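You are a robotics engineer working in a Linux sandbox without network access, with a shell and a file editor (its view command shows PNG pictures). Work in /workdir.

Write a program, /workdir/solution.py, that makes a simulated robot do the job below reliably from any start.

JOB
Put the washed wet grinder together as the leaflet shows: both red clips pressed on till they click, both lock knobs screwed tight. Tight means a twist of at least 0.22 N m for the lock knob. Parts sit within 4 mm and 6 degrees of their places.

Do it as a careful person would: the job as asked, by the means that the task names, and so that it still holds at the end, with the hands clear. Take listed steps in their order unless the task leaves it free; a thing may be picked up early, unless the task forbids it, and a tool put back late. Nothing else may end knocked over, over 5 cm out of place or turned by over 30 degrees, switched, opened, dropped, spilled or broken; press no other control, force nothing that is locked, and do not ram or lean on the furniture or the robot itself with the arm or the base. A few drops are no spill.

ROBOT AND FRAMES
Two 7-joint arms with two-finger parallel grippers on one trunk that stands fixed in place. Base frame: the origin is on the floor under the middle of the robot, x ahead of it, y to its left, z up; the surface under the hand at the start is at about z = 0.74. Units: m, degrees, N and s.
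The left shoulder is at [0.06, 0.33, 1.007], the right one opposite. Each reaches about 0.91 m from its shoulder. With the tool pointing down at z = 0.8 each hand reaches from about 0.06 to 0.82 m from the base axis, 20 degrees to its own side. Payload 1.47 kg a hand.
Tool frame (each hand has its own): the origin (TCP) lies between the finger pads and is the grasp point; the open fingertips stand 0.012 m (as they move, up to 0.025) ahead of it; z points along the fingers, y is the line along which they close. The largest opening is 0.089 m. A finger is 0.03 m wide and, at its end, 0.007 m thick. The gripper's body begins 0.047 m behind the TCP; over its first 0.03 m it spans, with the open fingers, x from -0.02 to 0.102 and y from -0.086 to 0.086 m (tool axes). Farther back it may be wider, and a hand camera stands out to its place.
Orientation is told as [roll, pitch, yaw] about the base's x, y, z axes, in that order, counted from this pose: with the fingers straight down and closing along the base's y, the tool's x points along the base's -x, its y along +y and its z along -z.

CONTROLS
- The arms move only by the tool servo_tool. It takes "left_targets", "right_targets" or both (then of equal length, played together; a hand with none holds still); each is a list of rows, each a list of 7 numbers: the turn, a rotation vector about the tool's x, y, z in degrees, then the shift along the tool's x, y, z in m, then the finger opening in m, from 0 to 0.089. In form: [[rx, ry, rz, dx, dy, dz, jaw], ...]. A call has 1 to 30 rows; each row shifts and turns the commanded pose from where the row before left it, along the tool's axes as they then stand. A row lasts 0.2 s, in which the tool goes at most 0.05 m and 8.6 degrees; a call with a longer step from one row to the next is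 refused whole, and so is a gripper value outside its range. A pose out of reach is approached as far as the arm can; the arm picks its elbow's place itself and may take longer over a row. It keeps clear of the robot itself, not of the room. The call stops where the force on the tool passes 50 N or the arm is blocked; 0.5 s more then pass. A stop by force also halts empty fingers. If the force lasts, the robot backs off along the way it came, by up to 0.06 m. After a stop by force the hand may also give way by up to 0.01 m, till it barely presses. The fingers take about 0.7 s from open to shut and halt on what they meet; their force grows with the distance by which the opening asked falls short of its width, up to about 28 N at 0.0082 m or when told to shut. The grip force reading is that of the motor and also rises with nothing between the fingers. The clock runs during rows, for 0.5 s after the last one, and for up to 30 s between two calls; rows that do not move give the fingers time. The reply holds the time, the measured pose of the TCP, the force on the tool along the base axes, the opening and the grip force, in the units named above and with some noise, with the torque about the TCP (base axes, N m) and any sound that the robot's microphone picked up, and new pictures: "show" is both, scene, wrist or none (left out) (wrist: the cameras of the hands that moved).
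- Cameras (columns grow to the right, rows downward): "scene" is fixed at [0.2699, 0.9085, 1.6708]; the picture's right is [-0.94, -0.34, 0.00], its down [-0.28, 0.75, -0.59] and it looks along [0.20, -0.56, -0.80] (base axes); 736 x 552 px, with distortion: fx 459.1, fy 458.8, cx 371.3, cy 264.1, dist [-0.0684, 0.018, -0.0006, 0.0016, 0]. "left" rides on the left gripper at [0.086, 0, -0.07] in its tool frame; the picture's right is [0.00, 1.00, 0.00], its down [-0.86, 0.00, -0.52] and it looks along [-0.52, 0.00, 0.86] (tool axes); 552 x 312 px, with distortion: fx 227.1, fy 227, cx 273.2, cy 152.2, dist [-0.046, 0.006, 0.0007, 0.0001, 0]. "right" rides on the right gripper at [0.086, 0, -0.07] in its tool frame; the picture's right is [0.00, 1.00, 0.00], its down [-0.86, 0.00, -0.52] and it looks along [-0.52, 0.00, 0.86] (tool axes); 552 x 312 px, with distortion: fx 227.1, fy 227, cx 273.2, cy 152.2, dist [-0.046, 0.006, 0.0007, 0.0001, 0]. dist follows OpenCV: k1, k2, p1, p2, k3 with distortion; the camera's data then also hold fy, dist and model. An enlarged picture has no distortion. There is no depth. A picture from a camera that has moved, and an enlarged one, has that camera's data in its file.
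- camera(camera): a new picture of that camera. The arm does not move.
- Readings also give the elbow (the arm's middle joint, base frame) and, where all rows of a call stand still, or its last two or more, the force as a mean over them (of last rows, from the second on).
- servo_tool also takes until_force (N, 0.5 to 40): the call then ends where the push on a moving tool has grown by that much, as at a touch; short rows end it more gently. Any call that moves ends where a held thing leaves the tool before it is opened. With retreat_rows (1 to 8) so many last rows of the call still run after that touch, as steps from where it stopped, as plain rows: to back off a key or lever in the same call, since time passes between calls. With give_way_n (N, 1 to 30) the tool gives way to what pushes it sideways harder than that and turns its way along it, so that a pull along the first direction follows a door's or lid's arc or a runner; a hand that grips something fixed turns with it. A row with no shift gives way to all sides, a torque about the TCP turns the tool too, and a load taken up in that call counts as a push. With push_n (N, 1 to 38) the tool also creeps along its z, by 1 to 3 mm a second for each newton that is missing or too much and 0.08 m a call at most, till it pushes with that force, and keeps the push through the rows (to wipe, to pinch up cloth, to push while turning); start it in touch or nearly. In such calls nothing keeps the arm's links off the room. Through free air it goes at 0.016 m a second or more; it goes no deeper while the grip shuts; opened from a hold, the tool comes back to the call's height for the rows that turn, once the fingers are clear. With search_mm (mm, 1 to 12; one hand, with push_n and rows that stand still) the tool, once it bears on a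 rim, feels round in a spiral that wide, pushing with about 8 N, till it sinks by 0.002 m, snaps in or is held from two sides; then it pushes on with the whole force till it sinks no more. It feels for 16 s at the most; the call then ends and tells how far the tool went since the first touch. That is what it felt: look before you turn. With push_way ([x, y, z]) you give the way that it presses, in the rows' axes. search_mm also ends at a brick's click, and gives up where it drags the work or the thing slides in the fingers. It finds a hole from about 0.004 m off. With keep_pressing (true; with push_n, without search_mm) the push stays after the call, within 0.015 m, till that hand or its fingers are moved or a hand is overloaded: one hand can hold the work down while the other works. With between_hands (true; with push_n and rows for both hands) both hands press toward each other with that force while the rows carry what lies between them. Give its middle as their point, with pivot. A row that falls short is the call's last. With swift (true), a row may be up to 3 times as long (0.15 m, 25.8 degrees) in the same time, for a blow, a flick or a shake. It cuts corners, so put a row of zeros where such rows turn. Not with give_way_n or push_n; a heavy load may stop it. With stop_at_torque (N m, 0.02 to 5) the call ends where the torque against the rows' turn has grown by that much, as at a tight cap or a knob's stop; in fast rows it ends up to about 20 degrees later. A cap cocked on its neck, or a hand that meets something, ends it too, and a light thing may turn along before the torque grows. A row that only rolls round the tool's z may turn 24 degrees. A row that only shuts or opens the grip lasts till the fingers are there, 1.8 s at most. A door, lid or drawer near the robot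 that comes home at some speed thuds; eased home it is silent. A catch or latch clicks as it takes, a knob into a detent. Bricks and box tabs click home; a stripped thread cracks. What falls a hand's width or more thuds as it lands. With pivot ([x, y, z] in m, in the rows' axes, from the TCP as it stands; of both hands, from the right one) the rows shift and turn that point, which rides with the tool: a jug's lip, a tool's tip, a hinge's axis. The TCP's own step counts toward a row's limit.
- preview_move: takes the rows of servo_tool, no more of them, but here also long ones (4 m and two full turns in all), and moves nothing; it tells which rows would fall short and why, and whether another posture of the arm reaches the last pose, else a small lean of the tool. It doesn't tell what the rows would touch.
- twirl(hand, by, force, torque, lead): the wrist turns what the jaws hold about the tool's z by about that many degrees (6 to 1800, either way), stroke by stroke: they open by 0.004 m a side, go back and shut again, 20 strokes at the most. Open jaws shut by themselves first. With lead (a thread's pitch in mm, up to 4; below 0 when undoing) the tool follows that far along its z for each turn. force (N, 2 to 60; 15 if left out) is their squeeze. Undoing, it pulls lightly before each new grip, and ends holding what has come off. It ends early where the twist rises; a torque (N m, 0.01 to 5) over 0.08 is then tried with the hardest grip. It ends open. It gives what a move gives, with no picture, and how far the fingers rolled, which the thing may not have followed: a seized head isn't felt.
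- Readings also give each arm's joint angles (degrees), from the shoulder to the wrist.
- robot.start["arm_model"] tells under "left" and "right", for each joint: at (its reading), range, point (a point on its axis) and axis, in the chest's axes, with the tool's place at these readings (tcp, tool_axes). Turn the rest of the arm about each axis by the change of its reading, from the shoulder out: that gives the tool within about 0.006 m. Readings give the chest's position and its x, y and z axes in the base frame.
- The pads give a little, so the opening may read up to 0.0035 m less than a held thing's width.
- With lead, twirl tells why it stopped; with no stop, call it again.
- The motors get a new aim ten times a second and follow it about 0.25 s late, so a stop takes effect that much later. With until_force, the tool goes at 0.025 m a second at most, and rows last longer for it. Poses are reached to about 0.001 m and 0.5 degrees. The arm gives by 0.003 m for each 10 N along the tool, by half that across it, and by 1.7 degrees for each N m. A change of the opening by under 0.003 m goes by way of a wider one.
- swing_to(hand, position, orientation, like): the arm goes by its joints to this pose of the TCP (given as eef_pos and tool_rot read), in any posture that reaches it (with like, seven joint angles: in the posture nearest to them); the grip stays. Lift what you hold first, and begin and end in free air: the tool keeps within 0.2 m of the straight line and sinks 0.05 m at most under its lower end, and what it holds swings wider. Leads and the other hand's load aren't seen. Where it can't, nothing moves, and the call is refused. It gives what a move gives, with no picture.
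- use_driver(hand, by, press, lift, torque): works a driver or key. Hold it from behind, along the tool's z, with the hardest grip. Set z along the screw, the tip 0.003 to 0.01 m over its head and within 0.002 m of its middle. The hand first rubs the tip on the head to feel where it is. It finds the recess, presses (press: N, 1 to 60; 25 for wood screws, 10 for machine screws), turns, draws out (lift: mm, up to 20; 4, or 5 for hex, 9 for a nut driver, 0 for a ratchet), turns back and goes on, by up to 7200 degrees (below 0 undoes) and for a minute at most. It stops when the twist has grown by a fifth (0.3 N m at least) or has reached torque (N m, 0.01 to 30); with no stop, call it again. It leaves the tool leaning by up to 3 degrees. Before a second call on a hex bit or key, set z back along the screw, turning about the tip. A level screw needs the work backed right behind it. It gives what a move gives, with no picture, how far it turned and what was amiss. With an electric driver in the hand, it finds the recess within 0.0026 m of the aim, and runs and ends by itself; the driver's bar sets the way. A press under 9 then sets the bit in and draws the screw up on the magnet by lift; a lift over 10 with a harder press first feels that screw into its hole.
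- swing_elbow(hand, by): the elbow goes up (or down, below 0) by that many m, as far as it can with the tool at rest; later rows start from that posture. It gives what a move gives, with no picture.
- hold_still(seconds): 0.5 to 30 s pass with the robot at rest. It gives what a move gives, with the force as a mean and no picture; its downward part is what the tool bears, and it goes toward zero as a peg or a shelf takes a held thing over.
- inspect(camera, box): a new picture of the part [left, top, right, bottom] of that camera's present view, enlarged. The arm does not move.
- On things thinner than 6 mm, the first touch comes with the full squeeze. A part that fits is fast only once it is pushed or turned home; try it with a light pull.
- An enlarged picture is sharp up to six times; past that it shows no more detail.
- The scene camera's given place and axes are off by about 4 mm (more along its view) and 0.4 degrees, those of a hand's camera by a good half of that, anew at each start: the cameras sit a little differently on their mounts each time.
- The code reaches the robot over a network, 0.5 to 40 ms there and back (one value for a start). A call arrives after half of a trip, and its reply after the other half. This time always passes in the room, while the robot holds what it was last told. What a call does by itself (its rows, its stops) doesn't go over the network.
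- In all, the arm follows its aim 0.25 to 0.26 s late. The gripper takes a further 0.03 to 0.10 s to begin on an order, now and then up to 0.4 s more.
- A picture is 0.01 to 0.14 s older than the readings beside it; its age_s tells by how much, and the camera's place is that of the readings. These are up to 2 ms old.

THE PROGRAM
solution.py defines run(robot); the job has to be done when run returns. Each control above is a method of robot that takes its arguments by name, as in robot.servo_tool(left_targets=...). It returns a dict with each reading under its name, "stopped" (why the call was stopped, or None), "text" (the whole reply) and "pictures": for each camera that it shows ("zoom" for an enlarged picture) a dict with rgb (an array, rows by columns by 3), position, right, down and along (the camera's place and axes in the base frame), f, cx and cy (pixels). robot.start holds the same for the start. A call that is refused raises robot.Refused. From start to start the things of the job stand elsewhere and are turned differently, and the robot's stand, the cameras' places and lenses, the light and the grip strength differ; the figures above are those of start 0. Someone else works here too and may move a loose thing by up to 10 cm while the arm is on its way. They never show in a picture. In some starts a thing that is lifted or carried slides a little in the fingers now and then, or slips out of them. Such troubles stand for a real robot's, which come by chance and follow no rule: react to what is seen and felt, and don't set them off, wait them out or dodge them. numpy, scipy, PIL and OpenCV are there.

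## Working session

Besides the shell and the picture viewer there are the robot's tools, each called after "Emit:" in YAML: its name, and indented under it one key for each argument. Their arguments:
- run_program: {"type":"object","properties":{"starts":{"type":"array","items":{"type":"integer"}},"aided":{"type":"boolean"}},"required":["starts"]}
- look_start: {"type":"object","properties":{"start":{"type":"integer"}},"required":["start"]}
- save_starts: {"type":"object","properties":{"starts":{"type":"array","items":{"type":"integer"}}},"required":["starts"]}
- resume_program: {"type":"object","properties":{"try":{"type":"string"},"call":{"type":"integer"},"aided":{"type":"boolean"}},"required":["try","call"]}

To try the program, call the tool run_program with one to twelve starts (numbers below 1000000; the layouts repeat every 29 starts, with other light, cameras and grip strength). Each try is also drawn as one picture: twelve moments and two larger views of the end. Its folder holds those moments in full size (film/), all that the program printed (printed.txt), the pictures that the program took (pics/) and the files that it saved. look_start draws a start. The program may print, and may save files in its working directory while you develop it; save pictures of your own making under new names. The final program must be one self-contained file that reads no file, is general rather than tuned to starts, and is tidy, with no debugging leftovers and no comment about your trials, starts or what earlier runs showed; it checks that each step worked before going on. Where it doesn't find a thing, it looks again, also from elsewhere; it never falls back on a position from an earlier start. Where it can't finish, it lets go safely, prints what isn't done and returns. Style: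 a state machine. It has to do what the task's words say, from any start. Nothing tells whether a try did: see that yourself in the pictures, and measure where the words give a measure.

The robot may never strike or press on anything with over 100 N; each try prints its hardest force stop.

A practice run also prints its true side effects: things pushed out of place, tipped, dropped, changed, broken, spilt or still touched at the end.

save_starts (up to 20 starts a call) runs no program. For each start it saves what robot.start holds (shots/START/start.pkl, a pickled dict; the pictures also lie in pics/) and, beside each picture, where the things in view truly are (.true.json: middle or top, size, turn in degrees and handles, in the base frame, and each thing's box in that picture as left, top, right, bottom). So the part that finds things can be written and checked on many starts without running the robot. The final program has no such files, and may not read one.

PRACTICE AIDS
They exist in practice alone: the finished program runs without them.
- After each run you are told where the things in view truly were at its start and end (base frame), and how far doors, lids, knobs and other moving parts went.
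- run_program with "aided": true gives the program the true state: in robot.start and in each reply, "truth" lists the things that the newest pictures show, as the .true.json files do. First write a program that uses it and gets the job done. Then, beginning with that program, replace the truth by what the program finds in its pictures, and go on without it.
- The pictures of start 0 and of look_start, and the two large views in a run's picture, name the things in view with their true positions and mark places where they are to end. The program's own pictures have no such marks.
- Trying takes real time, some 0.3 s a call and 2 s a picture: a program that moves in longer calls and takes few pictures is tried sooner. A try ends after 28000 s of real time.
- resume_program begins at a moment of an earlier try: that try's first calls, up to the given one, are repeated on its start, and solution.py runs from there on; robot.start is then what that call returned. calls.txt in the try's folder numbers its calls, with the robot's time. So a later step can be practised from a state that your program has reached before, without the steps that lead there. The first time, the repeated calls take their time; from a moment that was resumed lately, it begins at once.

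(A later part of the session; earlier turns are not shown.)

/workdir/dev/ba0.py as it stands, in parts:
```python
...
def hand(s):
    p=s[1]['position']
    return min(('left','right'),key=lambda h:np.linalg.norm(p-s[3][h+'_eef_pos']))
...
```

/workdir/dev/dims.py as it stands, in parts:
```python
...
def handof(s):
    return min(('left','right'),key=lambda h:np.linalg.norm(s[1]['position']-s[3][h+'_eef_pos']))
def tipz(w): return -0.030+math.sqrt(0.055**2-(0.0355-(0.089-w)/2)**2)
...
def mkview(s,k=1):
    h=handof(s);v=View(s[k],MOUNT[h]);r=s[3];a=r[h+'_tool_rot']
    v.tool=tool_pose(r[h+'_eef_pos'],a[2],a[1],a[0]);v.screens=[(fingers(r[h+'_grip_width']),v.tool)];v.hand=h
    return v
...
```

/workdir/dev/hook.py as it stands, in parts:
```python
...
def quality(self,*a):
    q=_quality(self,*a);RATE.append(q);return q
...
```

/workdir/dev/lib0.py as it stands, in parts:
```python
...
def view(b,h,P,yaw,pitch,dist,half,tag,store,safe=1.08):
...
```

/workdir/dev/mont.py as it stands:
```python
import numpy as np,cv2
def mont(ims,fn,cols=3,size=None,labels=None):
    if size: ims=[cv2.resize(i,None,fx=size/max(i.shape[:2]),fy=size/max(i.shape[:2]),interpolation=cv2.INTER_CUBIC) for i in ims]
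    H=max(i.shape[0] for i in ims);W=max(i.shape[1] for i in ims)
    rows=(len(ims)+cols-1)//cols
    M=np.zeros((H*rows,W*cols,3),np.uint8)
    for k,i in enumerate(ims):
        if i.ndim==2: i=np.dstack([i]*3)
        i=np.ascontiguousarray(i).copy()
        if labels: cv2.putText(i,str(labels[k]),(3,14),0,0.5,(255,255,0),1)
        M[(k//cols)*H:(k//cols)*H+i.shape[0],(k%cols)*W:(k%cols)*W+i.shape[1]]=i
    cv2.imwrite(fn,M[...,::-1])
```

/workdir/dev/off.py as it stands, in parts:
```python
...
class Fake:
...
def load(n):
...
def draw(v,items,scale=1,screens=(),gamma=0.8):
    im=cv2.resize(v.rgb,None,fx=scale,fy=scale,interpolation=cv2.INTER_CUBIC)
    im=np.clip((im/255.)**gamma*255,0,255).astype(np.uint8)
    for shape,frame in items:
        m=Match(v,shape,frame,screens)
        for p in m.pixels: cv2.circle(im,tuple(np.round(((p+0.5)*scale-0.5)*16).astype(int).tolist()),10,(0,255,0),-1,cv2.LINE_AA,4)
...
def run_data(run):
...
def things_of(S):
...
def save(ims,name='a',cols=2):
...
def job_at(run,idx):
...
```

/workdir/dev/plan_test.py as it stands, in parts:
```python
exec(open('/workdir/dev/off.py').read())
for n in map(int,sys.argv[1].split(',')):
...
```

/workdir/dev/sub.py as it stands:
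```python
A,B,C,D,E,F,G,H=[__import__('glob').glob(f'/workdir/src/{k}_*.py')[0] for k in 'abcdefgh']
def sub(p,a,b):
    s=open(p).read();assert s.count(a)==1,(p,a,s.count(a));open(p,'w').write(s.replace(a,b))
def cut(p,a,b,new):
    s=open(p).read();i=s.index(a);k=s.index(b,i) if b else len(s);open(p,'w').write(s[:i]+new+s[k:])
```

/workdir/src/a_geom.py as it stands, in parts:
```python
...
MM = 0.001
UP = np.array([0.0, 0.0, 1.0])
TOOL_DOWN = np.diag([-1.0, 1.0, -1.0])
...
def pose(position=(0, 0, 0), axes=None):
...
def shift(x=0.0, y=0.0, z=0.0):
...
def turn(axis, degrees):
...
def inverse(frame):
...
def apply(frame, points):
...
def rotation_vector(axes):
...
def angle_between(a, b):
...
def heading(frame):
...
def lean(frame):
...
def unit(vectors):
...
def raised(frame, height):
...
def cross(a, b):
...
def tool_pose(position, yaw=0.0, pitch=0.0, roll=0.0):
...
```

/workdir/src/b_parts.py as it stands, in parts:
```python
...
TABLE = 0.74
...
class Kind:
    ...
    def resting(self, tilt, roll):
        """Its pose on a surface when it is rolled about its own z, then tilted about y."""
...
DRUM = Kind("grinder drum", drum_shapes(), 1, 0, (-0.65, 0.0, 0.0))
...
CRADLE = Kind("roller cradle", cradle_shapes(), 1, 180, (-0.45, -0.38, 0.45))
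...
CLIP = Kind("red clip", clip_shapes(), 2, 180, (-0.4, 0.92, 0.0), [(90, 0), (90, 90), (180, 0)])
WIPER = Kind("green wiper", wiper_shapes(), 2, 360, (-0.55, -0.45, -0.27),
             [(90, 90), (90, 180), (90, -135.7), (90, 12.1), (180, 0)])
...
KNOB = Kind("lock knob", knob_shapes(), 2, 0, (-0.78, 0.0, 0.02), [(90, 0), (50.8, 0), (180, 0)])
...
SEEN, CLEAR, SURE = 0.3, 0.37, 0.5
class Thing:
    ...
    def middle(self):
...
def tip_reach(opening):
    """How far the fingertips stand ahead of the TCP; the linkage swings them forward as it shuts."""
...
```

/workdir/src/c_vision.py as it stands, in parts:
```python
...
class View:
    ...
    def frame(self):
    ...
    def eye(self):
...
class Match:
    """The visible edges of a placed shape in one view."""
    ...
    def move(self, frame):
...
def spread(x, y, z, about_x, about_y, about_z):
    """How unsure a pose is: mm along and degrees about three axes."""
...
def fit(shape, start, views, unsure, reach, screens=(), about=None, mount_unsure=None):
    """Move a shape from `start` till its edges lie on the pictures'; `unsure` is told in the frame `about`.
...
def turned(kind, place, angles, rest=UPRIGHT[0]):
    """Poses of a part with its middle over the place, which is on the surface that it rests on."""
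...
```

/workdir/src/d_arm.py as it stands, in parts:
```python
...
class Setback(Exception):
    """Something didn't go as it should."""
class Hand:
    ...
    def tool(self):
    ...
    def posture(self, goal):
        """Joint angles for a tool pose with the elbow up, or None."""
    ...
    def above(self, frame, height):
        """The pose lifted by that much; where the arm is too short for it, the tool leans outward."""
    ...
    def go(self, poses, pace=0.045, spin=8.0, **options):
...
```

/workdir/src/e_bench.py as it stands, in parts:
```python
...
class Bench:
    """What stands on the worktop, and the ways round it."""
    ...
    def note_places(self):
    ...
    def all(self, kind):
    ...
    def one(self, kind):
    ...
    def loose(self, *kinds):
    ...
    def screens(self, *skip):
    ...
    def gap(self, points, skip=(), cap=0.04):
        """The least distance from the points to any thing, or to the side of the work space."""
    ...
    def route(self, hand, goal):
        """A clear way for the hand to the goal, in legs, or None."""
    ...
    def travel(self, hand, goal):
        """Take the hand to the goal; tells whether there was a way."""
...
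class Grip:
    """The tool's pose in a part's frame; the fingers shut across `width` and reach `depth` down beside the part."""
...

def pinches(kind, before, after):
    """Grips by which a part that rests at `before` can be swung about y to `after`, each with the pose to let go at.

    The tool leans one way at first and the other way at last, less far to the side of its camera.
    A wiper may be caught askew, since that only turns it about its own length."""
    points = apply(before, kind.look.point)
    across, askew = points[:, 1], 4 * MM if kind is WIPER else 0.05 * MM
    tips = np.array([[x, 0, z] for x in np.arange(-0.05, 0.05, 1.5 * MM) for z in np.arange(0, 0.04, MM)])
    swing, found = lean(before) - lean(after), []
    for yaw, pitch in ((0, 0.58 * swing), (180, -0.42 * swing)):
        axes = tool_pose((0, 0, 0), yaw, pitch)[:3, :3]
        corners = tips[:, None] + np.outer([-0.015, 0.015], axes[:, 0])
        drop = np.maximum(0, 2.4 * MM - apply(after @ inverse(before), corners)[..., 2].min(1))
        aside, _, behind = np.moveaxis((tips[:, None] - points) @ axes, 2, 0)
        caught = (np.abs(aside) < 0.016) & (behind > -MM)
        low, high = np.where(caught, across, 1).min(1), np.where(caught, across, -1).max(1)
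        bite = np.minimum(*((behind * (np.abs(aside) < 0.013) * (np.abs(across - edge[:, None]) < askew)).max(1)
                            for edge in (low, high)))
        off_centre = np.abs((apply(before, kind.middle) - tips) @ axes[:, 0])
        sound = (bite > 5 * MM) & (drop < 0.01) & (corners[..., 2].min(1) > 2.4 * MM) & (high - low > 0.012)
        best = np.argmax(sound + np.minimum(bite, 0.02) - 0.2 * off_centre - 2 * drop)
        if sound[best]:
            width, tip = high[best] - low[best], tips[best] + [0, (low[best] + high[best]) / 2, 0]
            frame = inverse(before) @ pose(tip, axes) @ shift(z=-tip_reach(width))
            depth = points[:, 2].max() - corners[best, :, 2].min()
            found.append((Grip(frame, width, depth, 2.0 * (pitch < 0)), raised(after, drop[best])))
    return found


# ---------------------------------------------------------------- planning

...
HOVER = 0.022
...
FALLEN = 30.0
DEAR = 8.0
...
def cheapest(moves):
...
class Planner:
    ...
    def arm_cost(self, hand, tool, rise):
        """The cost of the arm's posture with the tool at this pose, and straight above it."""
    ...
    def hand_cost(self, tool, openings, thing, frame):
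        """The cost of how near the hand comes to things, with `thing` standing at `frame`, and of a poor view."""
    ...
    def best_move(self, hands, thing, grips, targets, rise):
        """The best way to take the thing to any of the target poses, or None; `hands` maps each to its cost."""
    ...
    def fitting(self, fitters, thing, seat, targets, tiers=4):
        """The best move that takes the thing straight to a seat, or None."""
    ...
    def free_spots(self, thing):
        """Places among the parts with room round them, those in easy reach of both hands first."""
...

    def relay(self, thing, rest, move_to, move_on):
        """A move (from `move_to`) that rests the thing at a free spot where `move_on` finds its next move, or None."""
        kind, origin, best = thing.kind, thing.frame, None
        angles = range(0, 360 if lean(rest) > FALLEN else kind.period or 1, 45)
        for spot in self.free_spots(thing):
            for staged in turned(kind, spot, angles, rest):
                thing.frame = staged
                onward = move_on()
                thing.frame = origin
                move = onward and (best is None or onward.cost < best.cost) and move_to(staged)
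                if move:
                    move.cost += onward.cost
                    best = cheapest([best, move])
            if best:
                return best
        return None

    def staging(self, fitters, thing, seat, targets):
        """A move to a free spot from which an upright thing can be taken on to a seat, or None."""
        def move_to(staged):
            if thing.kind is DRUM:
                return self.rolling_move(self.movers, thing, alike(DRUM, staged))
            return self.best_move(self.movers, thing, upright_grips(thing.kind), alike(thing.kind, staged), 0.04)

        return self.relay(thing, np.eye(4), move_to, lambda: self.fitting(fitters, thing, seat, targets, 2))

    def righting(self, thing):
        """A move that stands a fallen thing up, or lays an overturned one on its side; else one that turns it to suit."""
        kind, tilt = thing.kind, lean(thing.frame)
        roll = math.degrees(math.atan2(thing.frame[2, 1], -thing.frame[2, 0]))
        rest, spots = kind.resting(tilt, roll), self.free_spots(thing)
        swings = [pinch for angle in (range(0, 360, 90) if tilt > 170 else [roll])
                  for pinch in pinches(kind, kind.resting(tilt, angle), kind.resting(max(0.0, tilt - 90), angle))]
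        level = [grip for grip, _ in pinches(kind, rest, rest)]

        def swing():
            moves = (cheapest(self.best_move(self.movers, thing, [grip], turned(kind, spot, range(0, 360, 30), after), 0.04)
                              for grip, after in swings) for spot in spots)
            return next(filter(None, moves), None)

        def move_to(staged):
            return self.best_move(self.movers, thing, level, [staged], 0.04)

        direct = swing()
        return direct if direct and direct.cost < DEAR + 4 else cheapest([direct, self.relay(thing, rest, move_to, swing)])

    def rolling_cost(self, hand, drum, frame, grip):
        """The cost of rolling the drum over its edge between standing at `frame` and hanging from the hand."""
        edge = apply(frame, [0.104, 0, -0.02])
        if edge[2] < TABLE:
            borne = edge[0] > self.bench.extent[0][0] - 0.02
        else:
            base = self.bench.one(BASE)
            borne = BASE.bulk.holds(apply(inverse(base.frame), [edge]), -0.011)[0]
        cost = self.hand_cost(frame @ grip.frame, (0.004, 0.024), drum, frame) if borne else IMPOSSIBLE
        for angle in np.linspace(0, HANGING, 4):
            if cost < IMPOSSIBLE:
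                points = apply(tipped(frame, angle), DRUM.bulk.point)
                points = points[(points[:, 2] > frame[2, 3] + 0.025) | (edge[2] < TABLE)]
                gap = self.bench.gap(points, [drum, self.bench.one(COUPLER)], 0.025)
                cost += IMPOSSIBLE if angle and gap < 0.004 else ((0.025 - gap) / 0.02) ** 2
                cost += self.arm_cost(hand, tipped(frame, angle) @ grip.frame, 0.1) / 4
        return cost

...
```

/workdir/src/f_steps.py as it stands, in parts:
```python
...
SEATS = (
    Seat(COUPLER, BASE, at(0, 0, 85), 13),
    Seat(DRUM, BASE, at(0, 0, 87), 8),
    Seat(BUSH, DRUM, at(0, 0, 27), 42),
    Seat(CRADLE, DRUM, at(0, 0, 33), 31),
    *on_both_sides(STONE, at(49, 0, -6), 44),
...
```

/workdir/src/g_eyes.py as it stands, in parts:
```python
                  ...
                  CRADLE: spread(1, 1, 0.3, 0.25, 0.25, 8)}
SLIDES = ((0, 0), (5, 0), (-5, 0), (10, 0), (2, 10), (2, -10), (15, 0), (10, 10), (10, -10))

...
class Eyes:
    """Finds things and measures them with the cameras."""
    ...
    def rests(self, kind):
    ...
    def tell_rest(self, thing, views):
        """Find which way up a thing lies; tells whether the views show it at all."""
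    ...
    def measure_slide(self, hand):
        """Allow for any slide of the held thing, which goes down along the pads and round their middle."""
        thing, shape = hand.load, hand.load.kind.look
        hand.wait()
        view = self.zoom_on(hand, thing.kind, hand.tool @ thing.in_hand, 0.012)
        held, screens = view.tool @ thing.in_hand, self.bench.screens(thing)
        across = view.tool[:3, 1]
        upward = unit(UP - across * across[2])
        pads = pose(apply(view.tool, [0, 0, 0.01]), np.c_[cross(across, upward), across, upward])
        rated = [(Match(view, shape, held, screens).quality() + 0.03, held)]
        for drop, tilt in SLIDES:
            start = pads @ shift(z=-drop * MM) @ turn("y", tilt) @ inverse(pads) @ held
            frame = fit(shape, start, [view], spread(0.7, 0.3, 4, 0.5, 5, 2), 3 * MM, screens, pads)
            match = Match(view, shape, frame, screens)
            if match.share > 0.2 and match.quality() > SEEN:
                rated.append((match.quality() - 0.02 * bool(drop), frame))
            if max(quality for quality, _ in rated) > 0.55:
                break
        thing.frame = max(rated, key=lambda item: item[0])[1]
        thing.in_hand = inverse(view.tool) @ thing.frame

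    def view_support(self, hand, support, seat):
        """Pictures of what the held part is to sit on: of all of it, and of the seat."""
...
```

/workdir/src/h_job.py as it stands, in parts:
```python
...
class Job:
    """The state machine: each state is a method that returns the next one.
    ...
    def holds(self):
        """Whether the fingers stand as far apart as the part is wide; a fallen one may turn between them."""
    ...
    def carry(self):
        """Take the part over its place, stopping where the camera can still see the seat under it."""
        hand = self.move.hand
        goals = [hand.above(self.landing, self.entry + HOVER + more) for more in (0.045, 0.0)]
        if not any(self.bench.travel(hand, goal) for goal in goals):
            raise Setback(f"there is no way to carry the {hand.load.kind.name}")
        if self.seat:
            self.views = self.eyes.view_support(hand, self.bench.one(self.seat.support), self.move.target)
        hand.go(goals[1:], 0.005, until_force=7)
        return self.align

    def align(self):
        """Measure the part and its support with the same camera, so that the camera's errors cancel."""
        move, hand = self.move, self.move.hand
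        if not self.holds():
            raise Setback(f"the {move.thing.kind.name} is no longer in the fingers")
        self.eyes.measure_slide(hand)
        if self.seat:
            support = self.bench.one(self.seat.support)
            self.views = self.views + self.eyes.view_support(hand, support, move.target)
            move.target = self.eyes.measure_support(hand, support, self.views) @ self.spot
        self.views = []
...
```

```bash
cd /workdir; cat > dev/right_test.py <<'EOF'
exec(open('/workdir/dev/off.py').read())
def put(hand,tool,width):
    q=hand.posture(tool)
    if q is None: return False
    y,p,r=Rotation.from_matrix(tool[:3,:3]@TOOL_DOWN).as_euler('ZYX',degrees=True)
    hand.rig.reply={**hand.rig.reply,hand.side+'_eef_pos':tool[:3,3]-hand.bias,hand.side+'_tool_rot':[r,p,y],hand.side+'_joint angles':np.degrees(q),hand.side+'_grip_width':width};return True
rng=np.random.default_rng(int(sys.argv[2]))
for n in map(int,sys.argv[1].split(',')):
    V,things,log=load(n);job=Job(Fake(n));bench=job.bench;bench.things+=things;bench.note_places()
    for h in job.rig.hands: h.calibrated=True
    out=[]
    for seat in SEATS:
        kind=seat.kind;th=bench.loose(kind)[0];home=th.frame
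        if len(kind.rests)>1 and (kind in(CLIP,WIPER,KNOB) or rng.random()<.5):
            rest=kind.rests[rng.integers(1,len(kind.rests))]
            for k in range(20):
                th.frame=turned(kind,np.r_[apply(home,kind.middle)[:2]+rng.normal(0,.015,2),TABLE],[rng.uniform(0,360)],rest)[0]
                if bench.gap(apply(th.frame,kind.bulk.point),[th])>0.004: break
            txt=f'{kind.name.split()[1]}{lean(rest):.0f}:';t0=time.time()
            for k in range(4):
                if lean(th.frame)<FALLEN: break
                for h in job.rig.hands: put(h,h.park,0.04)
                mv=job.planner.righting(th)
                if not mv: txt+=' NONE';break
                h=mv.hand;put(h,h.park,mv.opening)
                ok1=bench.route(h,h.above(th.frame@mv.grip.frame,mv.grip.depth+0.072))
                put(h,raised(th.frame@mv.grip.frame,0.025),mv.grip.width);h.load=th;th.in_hand=inverse(mv.grip.frame)
                ok2=any(bench.route(h,h.above(mv.target@mv.grip.frame,HOVER+m)) for m in(0.045,0));h.load=None
                txt+=f" {h.side[0]}{mv.cost:.0f}>{lean(mv.target):.0f}{'' if ok1 else '!APPR'}{'' if ok2 else '!CARRY'}"
                th.frame=raised(mv.target,TABLE-apply(mv.target,np.concatenate(kind.look.corners))[:,2].min())
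            out.append(txt+f' {time.time()-t0:.0f}s')
        th.support=bench.one(seat.support);th.frame=th.support.frame@seat.frame;th.seat=seat
    print(n,' | '.join(out),flush=True)
EOF
export OMP_NUM_THREADS=1 OPENBLAS_NUM_THREADS=1; (timeout 560 python3 dev/right_test.py 0,1,2,3,4,5,6 1 > /tmp/p1.txt 2>&1 & timeout 560 python3 dev/right_test.py 8,9,10,11,12,13,14 2 > /tmp/p2.txt 2>&1; wait); cat /tmp/p1.txt /tmp/p2.txt
```

```text
0 stone68: NONE 31s | clip90: NONE 22s | clip90: r7>0 2s | wiper90: l6>0 3s | wiper90: l7>0 3s | knob90: r8>0 2s | knob90: r8>90 l5>0 10s
1 coupler90: r8>0 4s | clip180: NONE 78s | clip90: l7>0 3s | wiper90: l9>90 l6>0 22s | wiper90: l7>0 3s | knob51: l4>0 3s | knob51: r5>0 3s
2 stone68: l5>0 5s | clip180: r7>90 r9>0 3s | clip180: l6>90 r8>0 5s | wiper90: l6>0 4s | wiper90: l6>0 3s | knob51: r6>0 2s | knob90: r9>90 r6>0 9s
3 coupler90: r9>0 2s | bush90: r5>0 2s | stone68: l4>0 4s | clip180: r6>90 r10>0 4s | clip90: r7>0 2s | wiper90: l8>0 3s | wiper90: l8>90 l6>0 9s | knob180: l6>90 r7>0 6s | knob90: r8>0 2s
4 coupler90: NONE 24s | bush90: NONE 17s | clip90: l8>0 2s | clip180: l7>90 r10>90 r6>0 10s | wiper90: l8>90 l5>0 11s | wiper90: l10>0 8s | knob90: r8>0 3s | knob90: r9>90 r6>0 9s
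5 coupler180: r10>90 NONE 27s | bush90: r13>90 r9>0 6s | clip90: r8>90 l5>0 9s | clip90: NONE 25s | wiper180: l5>90 r9>90 r6>0 13s | wiper90: l8>0 4s | knob51: r6>0!APPR 4s | knob180: l6>90 r9>90 l5>0 16s
6 coupler90: r8>0 2s | stone68: l5>0 5s | clip180: l5>90 l8>90 l5>0 11s | clip90: l10>90 r6>0!CARRY 16s | wiper90: l9>0 4s | wiper90: l7>0 3s | knob51: l4>0 4s | knob51: r9>51 r4>0 9s
8 coupler90: NONE 26s | stone68: NONE 36s | clip90: r5>0 2s | clip180: l5>90 r6>0 6s | wiper90: l5>0 4s | wiper90: l8>90 l5>0 13s | knob51: r4>0 3s | knob180: l5>90 r6>0 10s
9 stone68: NONE 38s | clip90: l8>0 3s | clip90: NONE 29s | wiper180: l5>90 l9>90 l6>0 17s | wiper90: l5>0 4s | knob90: r7>0 2s | knob180: l7>90 r10>90 l5>0 15s
10 coupler180: r15>180 r12>90 NONE 47s | stone68: r8>68 r5>0 11s | clip90: l8>0 2s | clip180: r7>90 r8>0 4s | wiper90: l6>0 6s | wiper90: l8>90 l6>0 9s | knob90: l5>0 3s | knob90: NONE 25s
11 coupler90: r6>0 3s | bush90: r7>0 2s | stone68: r8>0 5s | clip90: l8>0 2s | clip180: l6>90 r8>90 r6>0 14s | wiper90: l7>0 3s | wiper90: l9>90 r6>0 13s | knob180: l5>90 r9>90 l5>0 14s | knob90: r6>0 3s
12 stone68: NONE 28s | clip90: r7>0 2s | clip90: NONE 27s | wiper90: l6>0 3s | wiper90: l6>0 4s | knob51: r5>0 3s | knob51: NONE 32s
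13 clip90: r5>0 3s | clip90: l6>0 2s | wiper90: l8>90 l5>0 9s | wiper90: l7>0 3s | knob51: r4>0 2s | knob90: r8>90 l5>0!APPR 13s
```

```bash
cd /workdir; python3 - <<'EOF'
s=open('dev/right_test.py').read()
s=s.replace("if not mv: txt+=' NONE';break","""if not mv:
                    tilt=lean(th.frame);roll=math.degrees(math.atan2(th.frame[2,1],-th.frame[2,0]));r=kind.resting(tilt,roll)
                    lv=[(round(job.planner.arm_cost(h,th.frame@g.frame,.07),1),round(job.planner.hand_cost(th.frame@g.frame,(g.width,g.width+.009),th,th.frame),1)) for g,_ in pinches(kind,r,r) for h in job.rig.hands]
                    txt+=f' NONE at {th.middle[:2].round(2)} level {[(float(a),float(b)) for a,b in lv]} spots {len(job.planner.free_spots(th))}';break""")
s=s.replace("    print(n,' | '.join(out),flush=True)","    print(n,' | '.join(o for o in out if 'NONE' in o or '!' in o or '-v' in sys.argv),len(out),flush=True)")
open('dev/right_test.py','w').write(s)
EOF
export OMP_NUM_THREADS=1 OPENBLAS_NUM_THREADS=1; (timeout 570 python3 dev/right_test.py 0,1,2,3,4,5 1 > /tmp/p1.txt 2>&1 & timeout 570 python3 dev/right_test.py 8,9,10,11,12 2 > /tmp/p2.txt 2>&1; wait); cat /tmp/p1.txt /tmp/p2.txt
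```

```text
0 stone68: NONE at [0.61 0.05] level [(inf, 1.7), (inf, 1.7), (inf, inf), (inf, inf)] spots 8 32s | clip90: NONE at [0.31 0.29] level [(inf, inf), (inf, inf), (inf, inf), (inf, inf)] spots 8 29s 7
1 clip180: NONE at [0.31 0.11] level [(0.0, inf), (0.0, inf), (1.3, inf), (0.0, inf)] spots 8 82s 7
2  7
3  9
4 coupler90: NONE at [0.34 0.27] level [(0.5, inf), (0.0, inf), (1.1, inf), (0.0, inf)] spots 8 25s | bush90: NONE at [0.35 0.17] level [(inf, inf), (inf, inf), (inf, inf), (inf, inf)] spots 8 20s 8
5 coupler180: r10>90 NONE at [ 0.54 -0.1 ] level [(inf, inf), (0.0, inf), (inf, inf), (0.0, inf)] spots 8 37s | clip90: NONE at [0.34 0.01] level [(0.5, inf), (0.0, inf), (0.0, inf), (0.3, inf)] spots 8 33s | knob51: r6>0!APPR 5s 8
8 coupler90: NONE at [0.4  0.17] level [(0.0, inf), (0.0, inf), (0.0, inf), (inf, inf)] spots 8 27s | stone68: NONE at [0.79 0.06] level [(inf, 2.2), (inf, 2.2), (inf, 2.2), (inf, 2.2)] spots 8 45s 8
9 stone68: NONE at [0.64 0.06] level [(inf, 2.1), (inf, 2.1), (inf, 1.5), (inf, 1.5)] spots 8 38s | clip90: NONE at [0.28 0.27] level [(inf, inf), (inf, inf), (inf, inf), (inf, inf)] spots 8 28s 7
10 coupler180: r15>180 r12>90 NONE at [ 0.38 -0.06] level [(inf, inf), (0.0, inf), (inf, inf), (0.0, inf)] spots 8 47s | knob90: NONE at [ 0.48 -0.04] level [(inf, inf), (0.0, inf), (inf, inf), (0.0, inf)] spots 8 30s 8
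11  9
12 stone68: NONE at [ 0.65 -0.02] level [(inf, inf), (inf, inf), (inf, 3.3), (inf, 3.3)] spots 8 40s | clip90: NONE at [0.34 0.06] level [(inf, inf), (0.0, inf), (0.0, inf), (0.0, inf)] spots 8 32s | knob51: NONE at [ 0.48 -0.08] level [(inf, inf), (inf, inf), (inf, inf), (inf, inf)] spots 8 43s 7
```

```bash
cd /workdir; cat > /tmp/e3.py <<'EOF'
exec(open('/workdir/dev/sub.py').read())
cut(E,'def pinches(','# ---------------------------------------------------------------- planning','''def pinch(kind, before, after, yaw, pitch, cost):
    """A grip on a part resting at `before` that lets it be set down as at `after`, and the pose to let go at; or None.

    A wiper may be caught askew, since that only turns it about its own length."""
    before, after = turn("z", yaw) @ before, turn("z", yaw) @ after
    points, axes = apply(before, kind.look.point), tool_pose((0, 0, 0), 0, pitch)[:3, :3]
    across, askew = points[:, 1], 4 * MM if kind is WIPER else 0.05 * MM
    tips = apply(before, kind.middle) * [1, 0, 0] + [[x, 0, z] for x in np.arange(-0.024, 0.025, 1.5 * MM)
                                                     for z in np.arange(0, 0.04, MM)]
    corners = tips[:, None] + np.outer([-0.015, 0.015], axes[:, 0])
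    drop = np.maximum(0, 2.4 * MM - apply(after @ inverse(before), corners)[..., 2].min(1))
    aside, _, behind = np.moveaxis((tips[:, None] - points) @ axes, 2, 0)
    caught = (np.abs(aside) < 0.016) & (behind > -MM)
    low, high = np.where(caught, across, 1).min(1), np.where(caught, across, -1).max(1)
    bite = np.minimum(*((behind * (np.abs(aside) < 0.013) * (np.abs(across - edge[:, None]) < askew)).max(1)
                        for edge in (low, high)))
    off_centre = np.abs((apply(before, kind.middle) - tips) @ axes[:, 0])
    sound = (bite > 5 * MM) & (drop < 0.01) & (corners[..., 2].min(1) > 2.4 * MM) & (high - low > 0.011)
    best = np.argmax(sound - np.abs(bite - 0.018) - 0.2 * off_centre - 2 * drop)
    if not sound[best]:
        return None
    width, tip = high[best] - low[best], tips[best] + [0, (low[best] + high[best]) / 2, 0]
    frame = inverse(before) @ pose(tip, axes) @ shift(z=-tip_reach(width))
    return Grip(frame, width, points[:, 2].max() - corners[best, :, 2].min(), cost), raised(after, drop[best])


def swinging_pinches(kind, tilt, rolls):
    """Pinches that swing a fallen part up by as much as a quarter turn.

    The tool leans one way at first and the other way at last, less far to the side of its camera."""
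    swing = min(tilt, 90)
    return list(filter(None, (pinch(kind, kind.resting(tilt, roll), kind.resting(tilt - swing, roll), yaw, share * swing, cost)
                              for roll in rolls for yaw, share, cost in ((0, 0.58, 0.0), (180, -0.42, 2.0)))))


def level_grips(kind, rest):
    """Grips for moving a fallen part as it lies."""
    found = (pinch(kind, rest, rest, yaw, pitch, 0.8 * tier + 0.5 * (yaw % 180 > 0))
             for tier, group in enumerate(PITCHES) for pitch in group for yaw in range(0, 360, 90))
    return [grip for grip, _ in filter(None, found)]


''')
cut(E,'    def righting(self','    def rolling_cost','''    def righting(self, thing):
        """A move that stands a fallen thing up, or lays an overturned one on its side; else one that turns it to suit."""
        kind, tilt = thing.kind, lean(thing.frame)
        roll = math.degrees(math.atan2(thing.frame[2, 1], -thing.frame[2, 0]))
        pinches = swinging_pinches(kind, tilt, range(0, 360, 90) if tilt > 170 else [roll])
        spots = self.free_spots(thing)

        def swing():
            moves = (cheapest(self.best_move(self.movers, thing, [grip], turned(kind, spot, range(0, 360, 30), after), 0.04)
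                              for grip, after in pinches) for spot in spots)
            return next(filter(None, moves), None)

        direct = swing()
        if direct and direct.cost < DEAR + 4:
            return direct
        rest = kind.resting(tilt, roll)
        grips = level_grips(kind, rest)
        return cheapest([direct, self.relay(thing, rest, swing,
                                            lambda staged: self.best_move(self.movers, thing, grips, [staged], 0.04))])

''')
sub(E,'def relay(self, thing, rest, move_to, move_on):','def relay(self, thing, rest, move_on, move_to):')
sub(E,'return self.relay(thing, np.eye(4), move_to, lambda: self.fitting(fitters, thing, seat, targets, 2))','return self.relay(thing, np.eye(4), lambda: self.fitting(fitters, thing, seat, targets, 2), move_to)')
s=open('dev/right_test.py').read()
s=s.replace("""lv=[(round(job.planner.arm_cost(h,th.frame@g.frame,.07),1),round(job.planner.hand_cost(th.frame@g.frame,(g.width,g.width+.009),th,th.frame),1)) for g,_ in pinches(kind,r,r) for h in job.rig.hands]""","""lv=np.isfinite([(job.planner.arm_cost(h,th.frame@g.frame,.07),job.planner.hand_cost(th.frame@g.frame,(g.width,g.width+.009),th,th.frame)) for g in level_grips(kind,r) for h in job.rig.hands])""").replace("{[(float(a),float(b)) for a,b in lv]}","{len(lv)} {lv.sum(0)} both {lv.all(1).sum()} gap {bench.gap(apply(th.frame,kind.bulk.point),[th]):.3f}")
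open('dev/right_test.py','w').write(s)
EOF
python3 /tmp/e3.py
export OMP_NUM_THREADS=1 OPENBLAS_NUM_THREADS=1; (timeout 570 python3 dev/right_test.py 0,1,2,3,4,5 1 > /tmp/p1.txt 2>&1 & timeout 570 python3 dev/right_test.py 8,9,10,11,12 2 > /tmp/p2.txt 2>&1; wait); cat /tmp/p1.txt /tmp/p2.txt
```

```text
0  7
1  7
2  7
3  9
4  8
5 knob51: r6>0!APPR 3s 8
8 stone68: NONE at [0.79 0.06] level 72 [ 4 46] both 0 gap 0.040 spots 8 63s 8
9  7
10  8
11  9
12 clip90: r10>90 l6>0!APPR 12s 7
```

```bash
cd /workdir; cat > /tmp/t2.py <<'EOF'
exec(open('/workdir/dev/off.py').read())
def fp(F): return f"{(F[:3,3]*1000-[0,0,740]).round(1)} h{heading(F):.0f} l{lean(F):.0f} up{F[2,:3].round(1)}"
ST,V=run_data('023_start12')
for calls in ((569,572),(722,725)):
    i=max(k for k,S in enumerate(ST['list']) if S['n']<calls[0]);job=job_at('023_start12',i)
    th=job.move.thing;t0=time.time();print(ST['list'][i]['state'],fp(th.frame))
    print(job.eyes.tell_rest(th,[V[c] for c in calls]),fp(th.frame),round(th.score,2),round(time.time()-t0,1),[(t['centre'],t['yaw'],t['tilt']) for t in V[calls[0]].truth if t['name']=='red clip'])
# slides
class H: pass
for s in (2,3,4,5,6,7,8,11,12):
    ST,V=run_data(f'023_start{s}');out=[]
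    for i,S in enumerate(ST['list']):
        if S['state'] in('align','ease') and S['n']+2 in V:
            job=job_at(f'023_start{s}',i) if 0 else None
            th=[t for t in things_of(S)];hs=[h for h in S['hands'] if h['load'] is not None]
            if not hs: continue
            load=th[hs[0]['load']];v=V[S['n']+2]
            e=Eyes.__new__(Eyes);e.bench=Bench.__new__(Bench);e.bench.things=th;e.zoom_on=lambda *a:v
            h=H();h.load=load;h.wait=lambda:0;h.tool=v.tool;old=v.tool@load.in_hand
            m0=Match(v,load.kind.look,old,e.bench.screens(load))
            e.measure_slide(h);d=inverse(old)@load.frame;m=Match(v,load.kind.look,load.frame,e.bench.screens(load))
            dz=(load.middle-apply(old,load.kind.middle))[2]*1000
            if abs(dz)>1.5 or m.quality()<.33 or m.share<.25: out.append(f"{S['state'][0]}{load.kind.name.split()[1]} dz{dz:.1f} a{angle_between(old,load.frame):.0f} q{m0.quality():.2f}>{m.quality():.2f} s{m.share:.2f}")
    print(s,' | '.join(out),flush=True)
EOF
export OMP_NUM_THREADS=1 OPENBLAS_NUM_THREADS=1; python3 /tmp/t2.py
```

```text
approach [256.6 259.6  -0. ] h-175 l0 up[ 0. -0.  1.]
True [265.  260.5   8.3] h-110 l90 up[-1.  0.  0.] 0.81 4.1 [([0.257, 0.26, 0.748], 5.0, 90), ([0.501, 0.101, 0.921], 91.0, 1), ([0.502, 0.101, 0.997], 91.0, 0), ([0.306, 0.063, 0.774], 103.0, 0), ([0.307, 0.063, 0.749], 103.0, 0)]
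approach [278.2 -17.   -0. ] h27 l0 up[-0. -0.  1.]
True [278.3 -17.   17.5] h-153 l180 up[-0.  0. -1.] 0.84 3.4 [([0.28, -0.017, 0.749], 27.0, 180), ([0.501, 0.101, 0.922], 90.0, 0), ([0.295, 0.002, 0.773], 27.0, 91), ([0.295, 0.001, 0.749], 26.0, 91), ([0.291, 0.0, 0.817], 50.0, 93), ([0.5, 0.26, 0.953], -115.0, 89), ([0.501, 0.259, 0.925], -33.0, 90), ([0.499, 0.258, 1.0], 71.0, 91), ([0.261, 0.259, 0.773], 113.0, 90), ([0.261, 0.26, 0.749], 99.0, 90), ([0.255, 0.261, 0.816], 10.0, 93), ([0.502, 0.101, 0.997], 91.0, 0), ([0.306, 0.063, 0.774], 103.0, 0), ([0.307, 0.063, 0.749], 103.0, 0)]
2 alid dz-4.2 a1 q0.13>0.75 s0.78
3 awiper dz0.0 a0 q0.74>0.74 s0.18
4 awiper dz0.0 a0 q0.84>0.84 s0.16 | ewiper dz0.0 a0 q0.00>0.00 s0.00
5 aclip dz-1.9 a3 q0.77>0.82 s0.59 | awiper dz0.0 a0 q0.82>0.82 s0.16
6 awiper dz0.0 a0 q0.82>0.82 s0.22 | ewiper dz0.0 a0 q0.00>0.00 s0.00 | awiper dz0.0 a1 q0.53>0.53 s0.12 | ewiper dz0.0 a1 q0.00>0.00 s0.00 | awiper dz0.0 a1 q0.26>0.26 s0.12 | ewiper dz0.0 a1 q0.00>0.00 s0.00 | awiper dz-4.1 a10 q0.31>0.83 s0.26 | awiper dz0.0 a0 q0.78>0.78 s0.23 | earm dz0.1 a2 q0.70>0.85 s0.23
7 aclip dz-5.9 a1 q0.51>0.86 s0.60 | aclip dz-1.6 a1 q0.82>0.87 s0.60 | awiper dz0.0 a0 q0.28>0.28 s0.18
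8 
11 eclip dz0.0 a0 q0.00>0.00 s0.00 | awiper dz0.0 a0 q0.03>0.03 s0.64
12 adrum dz0.0 a0 q0.01>0.01 s0.42 | adrum dz-6.3 a3 q0.13>0.62 s0.46 | acradle dz-4.0 a1 q0.25>0.34 s0.84 | astone dz-1.5 a1 q0.37>0.59 s0.77 | aclip dz-4.3 a8 q0.16>0.79 s0.55 | eclip dz1.6 a6 q0.81>0.92 s0.32 | aclip dz-1.7 a2 q0.77>0.81 s0.64 | aclip dz-1.7 a5 q0.23>0.88 s0.49
```

```bash
cd /workdir; cat > /tmp/t3.py <<'EOF'
exec(open('/workdir/dev/off.py').read())
ims=[]
for s,kind in ((6,WIPER),(7,WIPER),(4,WIPER),(12,DRUM),(12,CRADLE)):
    ST,V=run_data(f'023_start{s}')
    for i,S in enumerate(ST['list']):
        if S['state'] in('align','ease') and S['n']+2 in V:
            th=things_of(S);hs=[h for h in S['hands'] if h['load'] is not None]
            if not hs or th[hs[0]['load']].kind is not kind: continue
            load=th[hs[0]['load']];view=V[S['n']+2];held=view.tool@load.in_hand;screens=[(t.kind.bulk,t.frame) for t in th if t is not load];shape=kind.look
            across = view.tool[:3, 1];upward = unit(UP - across * across[2])
            pads = pose(apply(view.tool, [0, 0, 0.01]), np.c_[cross(across, upward), across, upward]);m=Match(view,shape,held,screens);out=[f'held n{len(m.index)} q{m.quality():.2f}']
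            for drop,tilt in SLIDES:
                start = pads @ shift(z=-drop * MM) @ turn("y", tilt) @ inverse(pads) @ held
                frame = fit(shape, start, [view], spread(0.7, 0.3, 4, 0.5, 5, 2), 3 * MM, screens, pads);m=Match(view,shape,frame,screens)
                d=inverse(pads)@frame@inverse(held)@pads
                out.append(f'{d[2,3]*1000:.0f}/{np.degrees(rotation_vector(d))[1]:.0f} n{len(m.index)} q{m.quality():.2f}')
            print(s,S['state'],S['n'],' | '.join(out))
            if Match(view,shape,held,screens).quality()<.3 and S['state']=='align': ims.append(draw(view,[(shape,held)],1,screens))
save(ims,cols=2)
EOF
export OMP_NUM_THREADS=1 OPENBLAS_NUM_THREADS=1; python3 /tmp/t3.py
```

```text
6 align 684 held n36 q0.82 | 1/-0 n35 q0.84 | -0/2 n32 q0.78 | 6/8 n29 q0.50 | -12/5 n30 q0.33 | -0/2 n32 q0.79 | 0/2 n33 q0.77 | -13/3 n32 q0.36 | -13/10 n26 q0.32 | -14/-8 n46 q0.36
6 ease 694 held n0 q0.00 | -0/-0 n0 q0.00 | -5/-0 n0 q0.00 | 5/-0 n8 q0.94 | -10/-0 n0 q0.00 | -2/10 n0 q0.00 | -2/-10 n0 q0.00 | -15/-0 n0 q0.00 | -10/10 n0 q0.00 | -10/-10 n0 q0.00
6 align 708 held n20 q0.53 | -1/3 n20 q0.84 | -2/-5 n22 q0.36 | 5/-2 n49 q0.41 | -12/-2 n23 q0.81 | -2/9 n20 q0.86 | -2/-7 n24 q0.35 | -12/-2 n23 q0.82 | -10/15 n20 q0.32 | -10/-2 n23 q0.80
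6 ease 718 held n0 q0.00 | -0/0 n0 q0.00 | -5/0 n0 q0.00 | 5/0 n0 q0.00 | -10/0 n0 q0.00 | -2/10 n0 q0.00 | -2/-10 n0 q0.00 | -15/0 n0 q0.00 | -10/10 n0 q0.00 | -10/-10 n0 q0.00
6 align 732 held n20 q0.26 | -2/13 n20 q0.85 | -5/-16 n25 q0.71 | 5/0 n26 q0.45 | -9/0 n20 q0.87 | -2/13 n20 q0.86 | -2/-21 n28 q0.66 | -10/6 n20 q0.61 | -10/-0 n21 q0.86 | -8/1 n20 q0.87
6 ease 742 held n0 q0.00 | -0/0 n0 q0.00 | -5/0 n0 q0.00 | 5/0 n0 q0.00 | -10/0 n0 q0.00 | -2/10 n0 q0.00 | -2/-10 n0 q0.00 | -15/0 n0 q0.00 | -10/10 n0 q0.00 | -10/-10 n0 q0.00
6 align 754 held n34 q0.31 | -0/4 n37 q0.52 | -7/-10 n42 q0.83 | 6/4 n33 q0.02 | -7/-10 n42 q0.84 | -1/4 n37 q0.52 | -2/-1 n38 q0.37 | -16/0 n57 q0.16 | -10/8 n49 q0.22 | -7/-11 n40 q0.78
6 align 785 held n132 q0.39 | 0/0 n133 q0.41 | -5/-0 n127 q0.08 | 4/6 n133 q0.14 | -9/-2 n126 q0.07 | 0/3 n130 q0.33 | -4/-7 n135 q0.20 | -14/-3 n123 q0.14 | -14/11 n117 q0.10 | -11/-12 n139 q0.17
6 align 821 held n37 q0.78 | 0/1 n35 q0.76 | 0/2 n35 q0.76 | 6/8 n30 q0.46 | -13/4 n33 q0.37 | -0/2 n35 q0.76 | 0/1 n34 q0.75 | -13/3 n33 q0.37 | -13/10 n28 q0.34 | -13/-6 n46 q0.37
7 align 589 held n133 q0.54 | -1/1 n132 q0.56 | -1/1 n132 q0.54 | 4/7 n140 q0.33 | -9/-2 n129 q0.25 | -1/1 n132 q0.55 | 0/-1 n132 q0.48 | -15/0 n121 q0.13 | -11/6 n121 q0.18 | -9/-10 n137 q0.26
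7 align 621 held n29 q0.28 | -1/-0 n30 q0.72 | -2/4 n28 q0.85 | 5/-4 n39 q0.05 | -9/-0 n31 q0.24 | -2/5 n28 q0.85 | -2/-7 n47 q0.26 | -14/1 n31 q0.34 | -11/10 n26 q0.11 | -9/-7 n36 q0.30
4 align 495 held n26 q0.84 | -0/0 n25 q0.86 | -0/0 n25 q0.86 | 1/-5 n31 q0.79 | -13/2 n25 q0.33 | -0/1 n24 q0.88 | 0/0 n26 q0.85 | -13/-0 n28 q0.36 | -12/11 n20 q0.27 | -13/-7 n33 q0.38
4 ease 505 held n0 q0.00 | -0/-0 n0 q0.00 | -5/-0 n0 q0.00 | 5/-0 n0 q0.00 | -10/-0 n0 q0.00 | -2/10 n0 q0.00 | -2/-10 n0 q0.00 | -15/-0 n0 q0.00 | -10/10 n0 q0.00 | -10/-10 n0 q0.00
4 align 532 held n120 q0.50 | -0/1 n121 q0.58 | -4/-2 n118 q0.31 | 4/7 n122 q0.28 | -10/-1 n109 q0.15 | 0/6 n117 q0.40 | -2/-4 n119 q0.36 | -13/-3 n109 q0.23 | -12/13 n106 q0.09 | -11/-14 n127 q0.35
12 align 184 held n108 q0.01 | -0/-1 n109 q0.06 | -7/-1 n107 q0.12 | 5/1 n112 q0.05 | -12/-0 n112 q0.16 | 0/10 n113 q0.04 | -1/-10 n106 q0.04 | -17/-0 n118 q0.25 | -9/10 n121 q-0.01 | -13/-9 n106 q0.13
12 align 200 held n112 q0.13 | 1/-1 n111 q0.16 | -5/0 n120 q0.27 | 7/-1 n109 q0.12 | -12/-3 n121 q0.62 | -5/10 n127 q0.02 | -2/-13 n112 q0.19 | -12/-3 n121 q0.62 | -10/11 n133 q0.07 | -11/-10 n112 q0.11
12 align 234 held n107 q0.37 | -0/0 n107 q0.62 | -4/-0 n105 q0.30 | -0/0 n107 q0.62 | -10/2 n109 q0.19 | -3/10 n114 q0.04 | -2/-6 n106 q0.21 | -17/0 n112 q0.16 | -10/10 n116 q0.05 | -10/-8 n105 q0.05
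12 align 304 held n679 q0.25 | 0/-0 n703 q0.25 | -4/1 n724 q0.34 | 4/1 n638 q0.23 | -10/0 n725 q0.25 | -2/9 n718 q0.19 | -1/-11 n787 q0.22 | -15/-0 n764 q0.22 | -9/9 n731 q0.16 | -11/-10 n844 q0.19
```

View /workdir/pics/a.png

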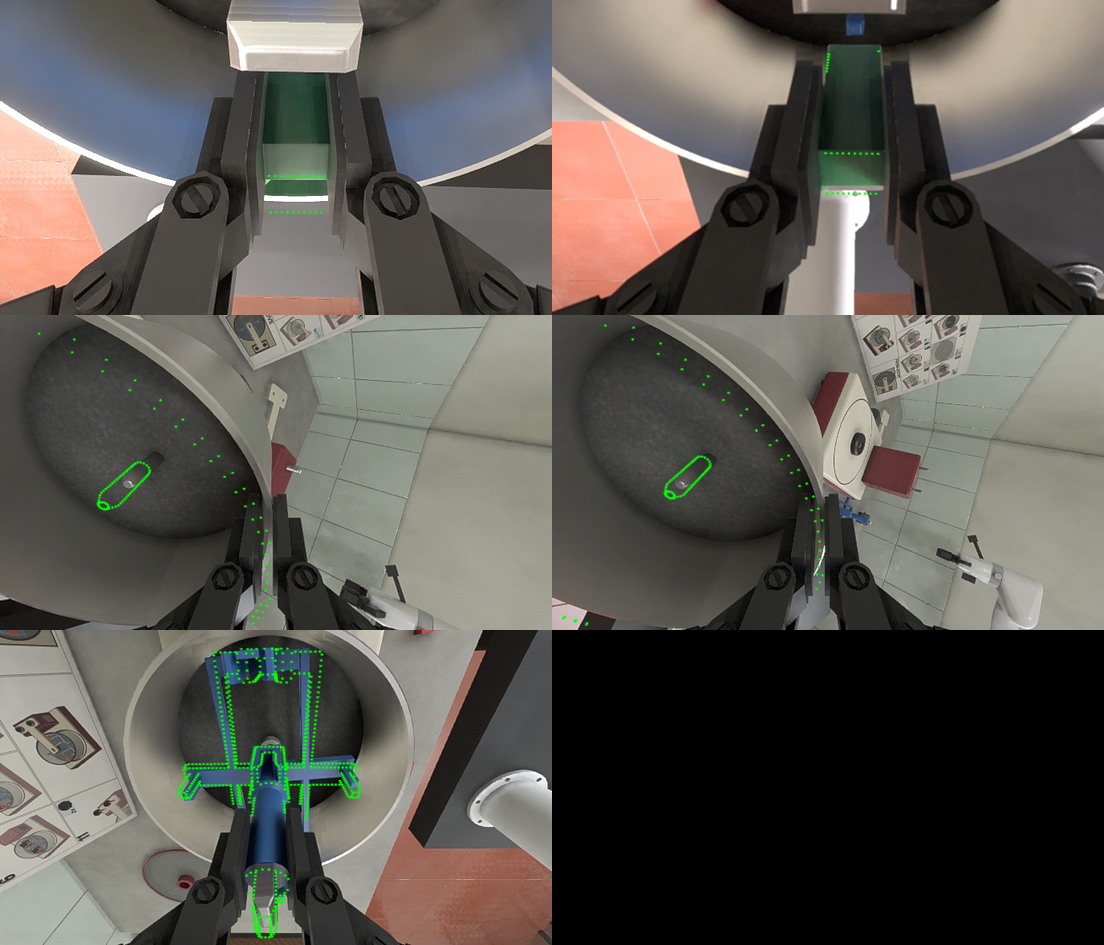

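```bash
cd /workdir; cat > /tmp/e6.py <<'EOF'
exec(open('/workdir/dev/sub.py').read())
sub(G,'(15, 0), (10, 10), (10, -10))','(15, 0), (10, 10), (10, -10), (20, 0), (25, 0))')
sub(G,'if match.share > 0.2 and match.quality() > SEEN:','if len(match.index) > 15 and match.quality() > SEEN:')
cut(H,'''        hand = self.move.hand
        goals = [hand.above''','''        if self.seat:
            support = self.bench.one(self.seat.support)
            self.views = self.views''','''        hand = self.move.hand
        if not any(self.bench.travel(hand, hand.above(self.landing, self.entry + HOVER + more)) for more in (0.045, 0.0)):
            raise Setback(f"there is no way to carry the {hand.load.kind.name}")
        self.check_hold()
        if self.seat:
            self.views = self.eyes.view_support(hand, self.bench.one(self.seat.support), self.move.target)
        hand.go([hand.above(self.landing, self.entry + HOVER)], 0.005, until_force=7)
        return self.align

    def check_hold(self):
        if not self.holds():
            raise Setback(f"the {self.move.thing.kind.name} is no longer in the fingers")
        self.eyes.measure_slide(self.move.hand)

    def align(self):
        """Measure the part and its support with the same camera, so that the camera's errors cancel."""
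        move, hand = self.move, self.move.hand
        self.check_hold()
''')
EOF
python3 /tmp/e6.py; sed -i 's/for s,kind in .*/for s,kind in ((12,DRUM),):/' /tmp/t3.py; export OMP_NUM_THREADS=1 OPENBLAS_NUM_THREADS=1; python3 /tmp/t3.py; grep -n "PLAN.*drum\|measure_slide\|measure_grip\|SETBACK\|shortfall" runs/023_start12/log.txt | sed -n 4,16p | cut -c1-230
```

```text
12 align 184 held n108 q0.01 | -0/-1 n109 q0.06 | -7/-1 n107 q0.12 | 5/1 n112 q0.05 | -12/-0 n112 q0.16 | 0/10 n113 q0.04 | -1/-10 n106 q0.04 | -17/-0 n118 q0.25 | -9/10 n121 q-0.01 | -13/-9 n106 q0.13 | -24/-2 n121 q0.62 | -24/-2 n121 q0.62
12 align 200 held n112 q0.13 | 1/-1 n111 q0.16 | -5/0 n120 q0.27 | 7/-1 n109 q0.12 | -12/-3 n121 q0.62 | -5/10 n127 q0.02 | -2/-13 n112 q0.19 | -12/-3 n121 q0.62 | -10/11 n133 q0.07 | -11/-10 n112 q0.11 | -17/-1 n127 q0.34 | -26/-1 n135 q0.22
12 align 234 held n107 q0.37 | -0/0 n107 q0.62 | -4/-0 n105 q0.30 | -0/0 n107 q0.62 | -10/2 n109 q0.19 | -3/10 n114 q0.04 | -2/-6 n106 q0.21 | -17/0 n112 q0.16 | -10/10 n116 q0.05 | -10/-8 n105 q0.05 | -22/-0 n118 q0.11 | -22/-1 n117 q0.12
188: PLAN 5s grinder drum left cost 0.5 pitch 0  from [373.7 486.5 0.0] h135.4 l0.0 to [498.9 180.0 87.0] h135.0 l0.1
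201: measure_grip 0.1s [372.6 484.3 -0.1] h136.2 l0.0 true [373.0 484.0 0.0] h-96.0 l0.0 tilt0
216: measure_slide 0.4s [0.01 0.06 0.12 0.05 0.16 0.04 0.04] slide [-0.3 1.7 -12.4][0.1 0.2 0.7] at [478.9 197.7 186.0] h136.4 l58.3 true [452.0 223.0 58.0] h-113.0 l0.0 tilt58
225: shortfall 5.2
228:!! SETBACK the drum met something above its place
239: measure_slide 0.4s [0.13 0.16 0.27 0.12 0.62] slide [1.1 3.8 -10.9][2.9 -0.5 -1.3] at [350.3 502.7 92.5] h133.6 l57.9 true [319.0 536.0 -29.0] h-114.0 l0.0 tilt58
246: shortfall -1.4
260: PLAN 5s grinder drum left cost 1.1 pitch 0  from [372.4 483.2 -0.1] h91.2 l0.0 to [498.9 180.0 87.0] h135.0 l0.1
273: measure_grip 0.1s [372.8 482.7 -0.1] h92.2 l0.1 true [373.0 483.0 0.0] h-94.0 l0.0 tilt0
285: measure_slide 0.1s [0.37 0.62] slide [-0.0 0.8 -0.6][-0.1 0.2 0.5] at [470.4 206.6 193.0] h136.0 l58.0 true [438.0 239.0 98.0] h-56.0 l0.0 tilt58
294: shortfall -1.3
323: measure_grip 0.1s [317.1 21.5 0.0] h0.4 l0.0 true [318.0 22.0 0.0] h150.0 l0.0 tilt1
333: measure_slide 0.2s [0.69 0.69] slide [0.0 -0.0 0.0][0.0 0.0 -0.0] at [498.9 179.8 177.7] h44.9 l0.3 true [500.0 179.0 178.0] h-165.0 l0.0 tilt0
```

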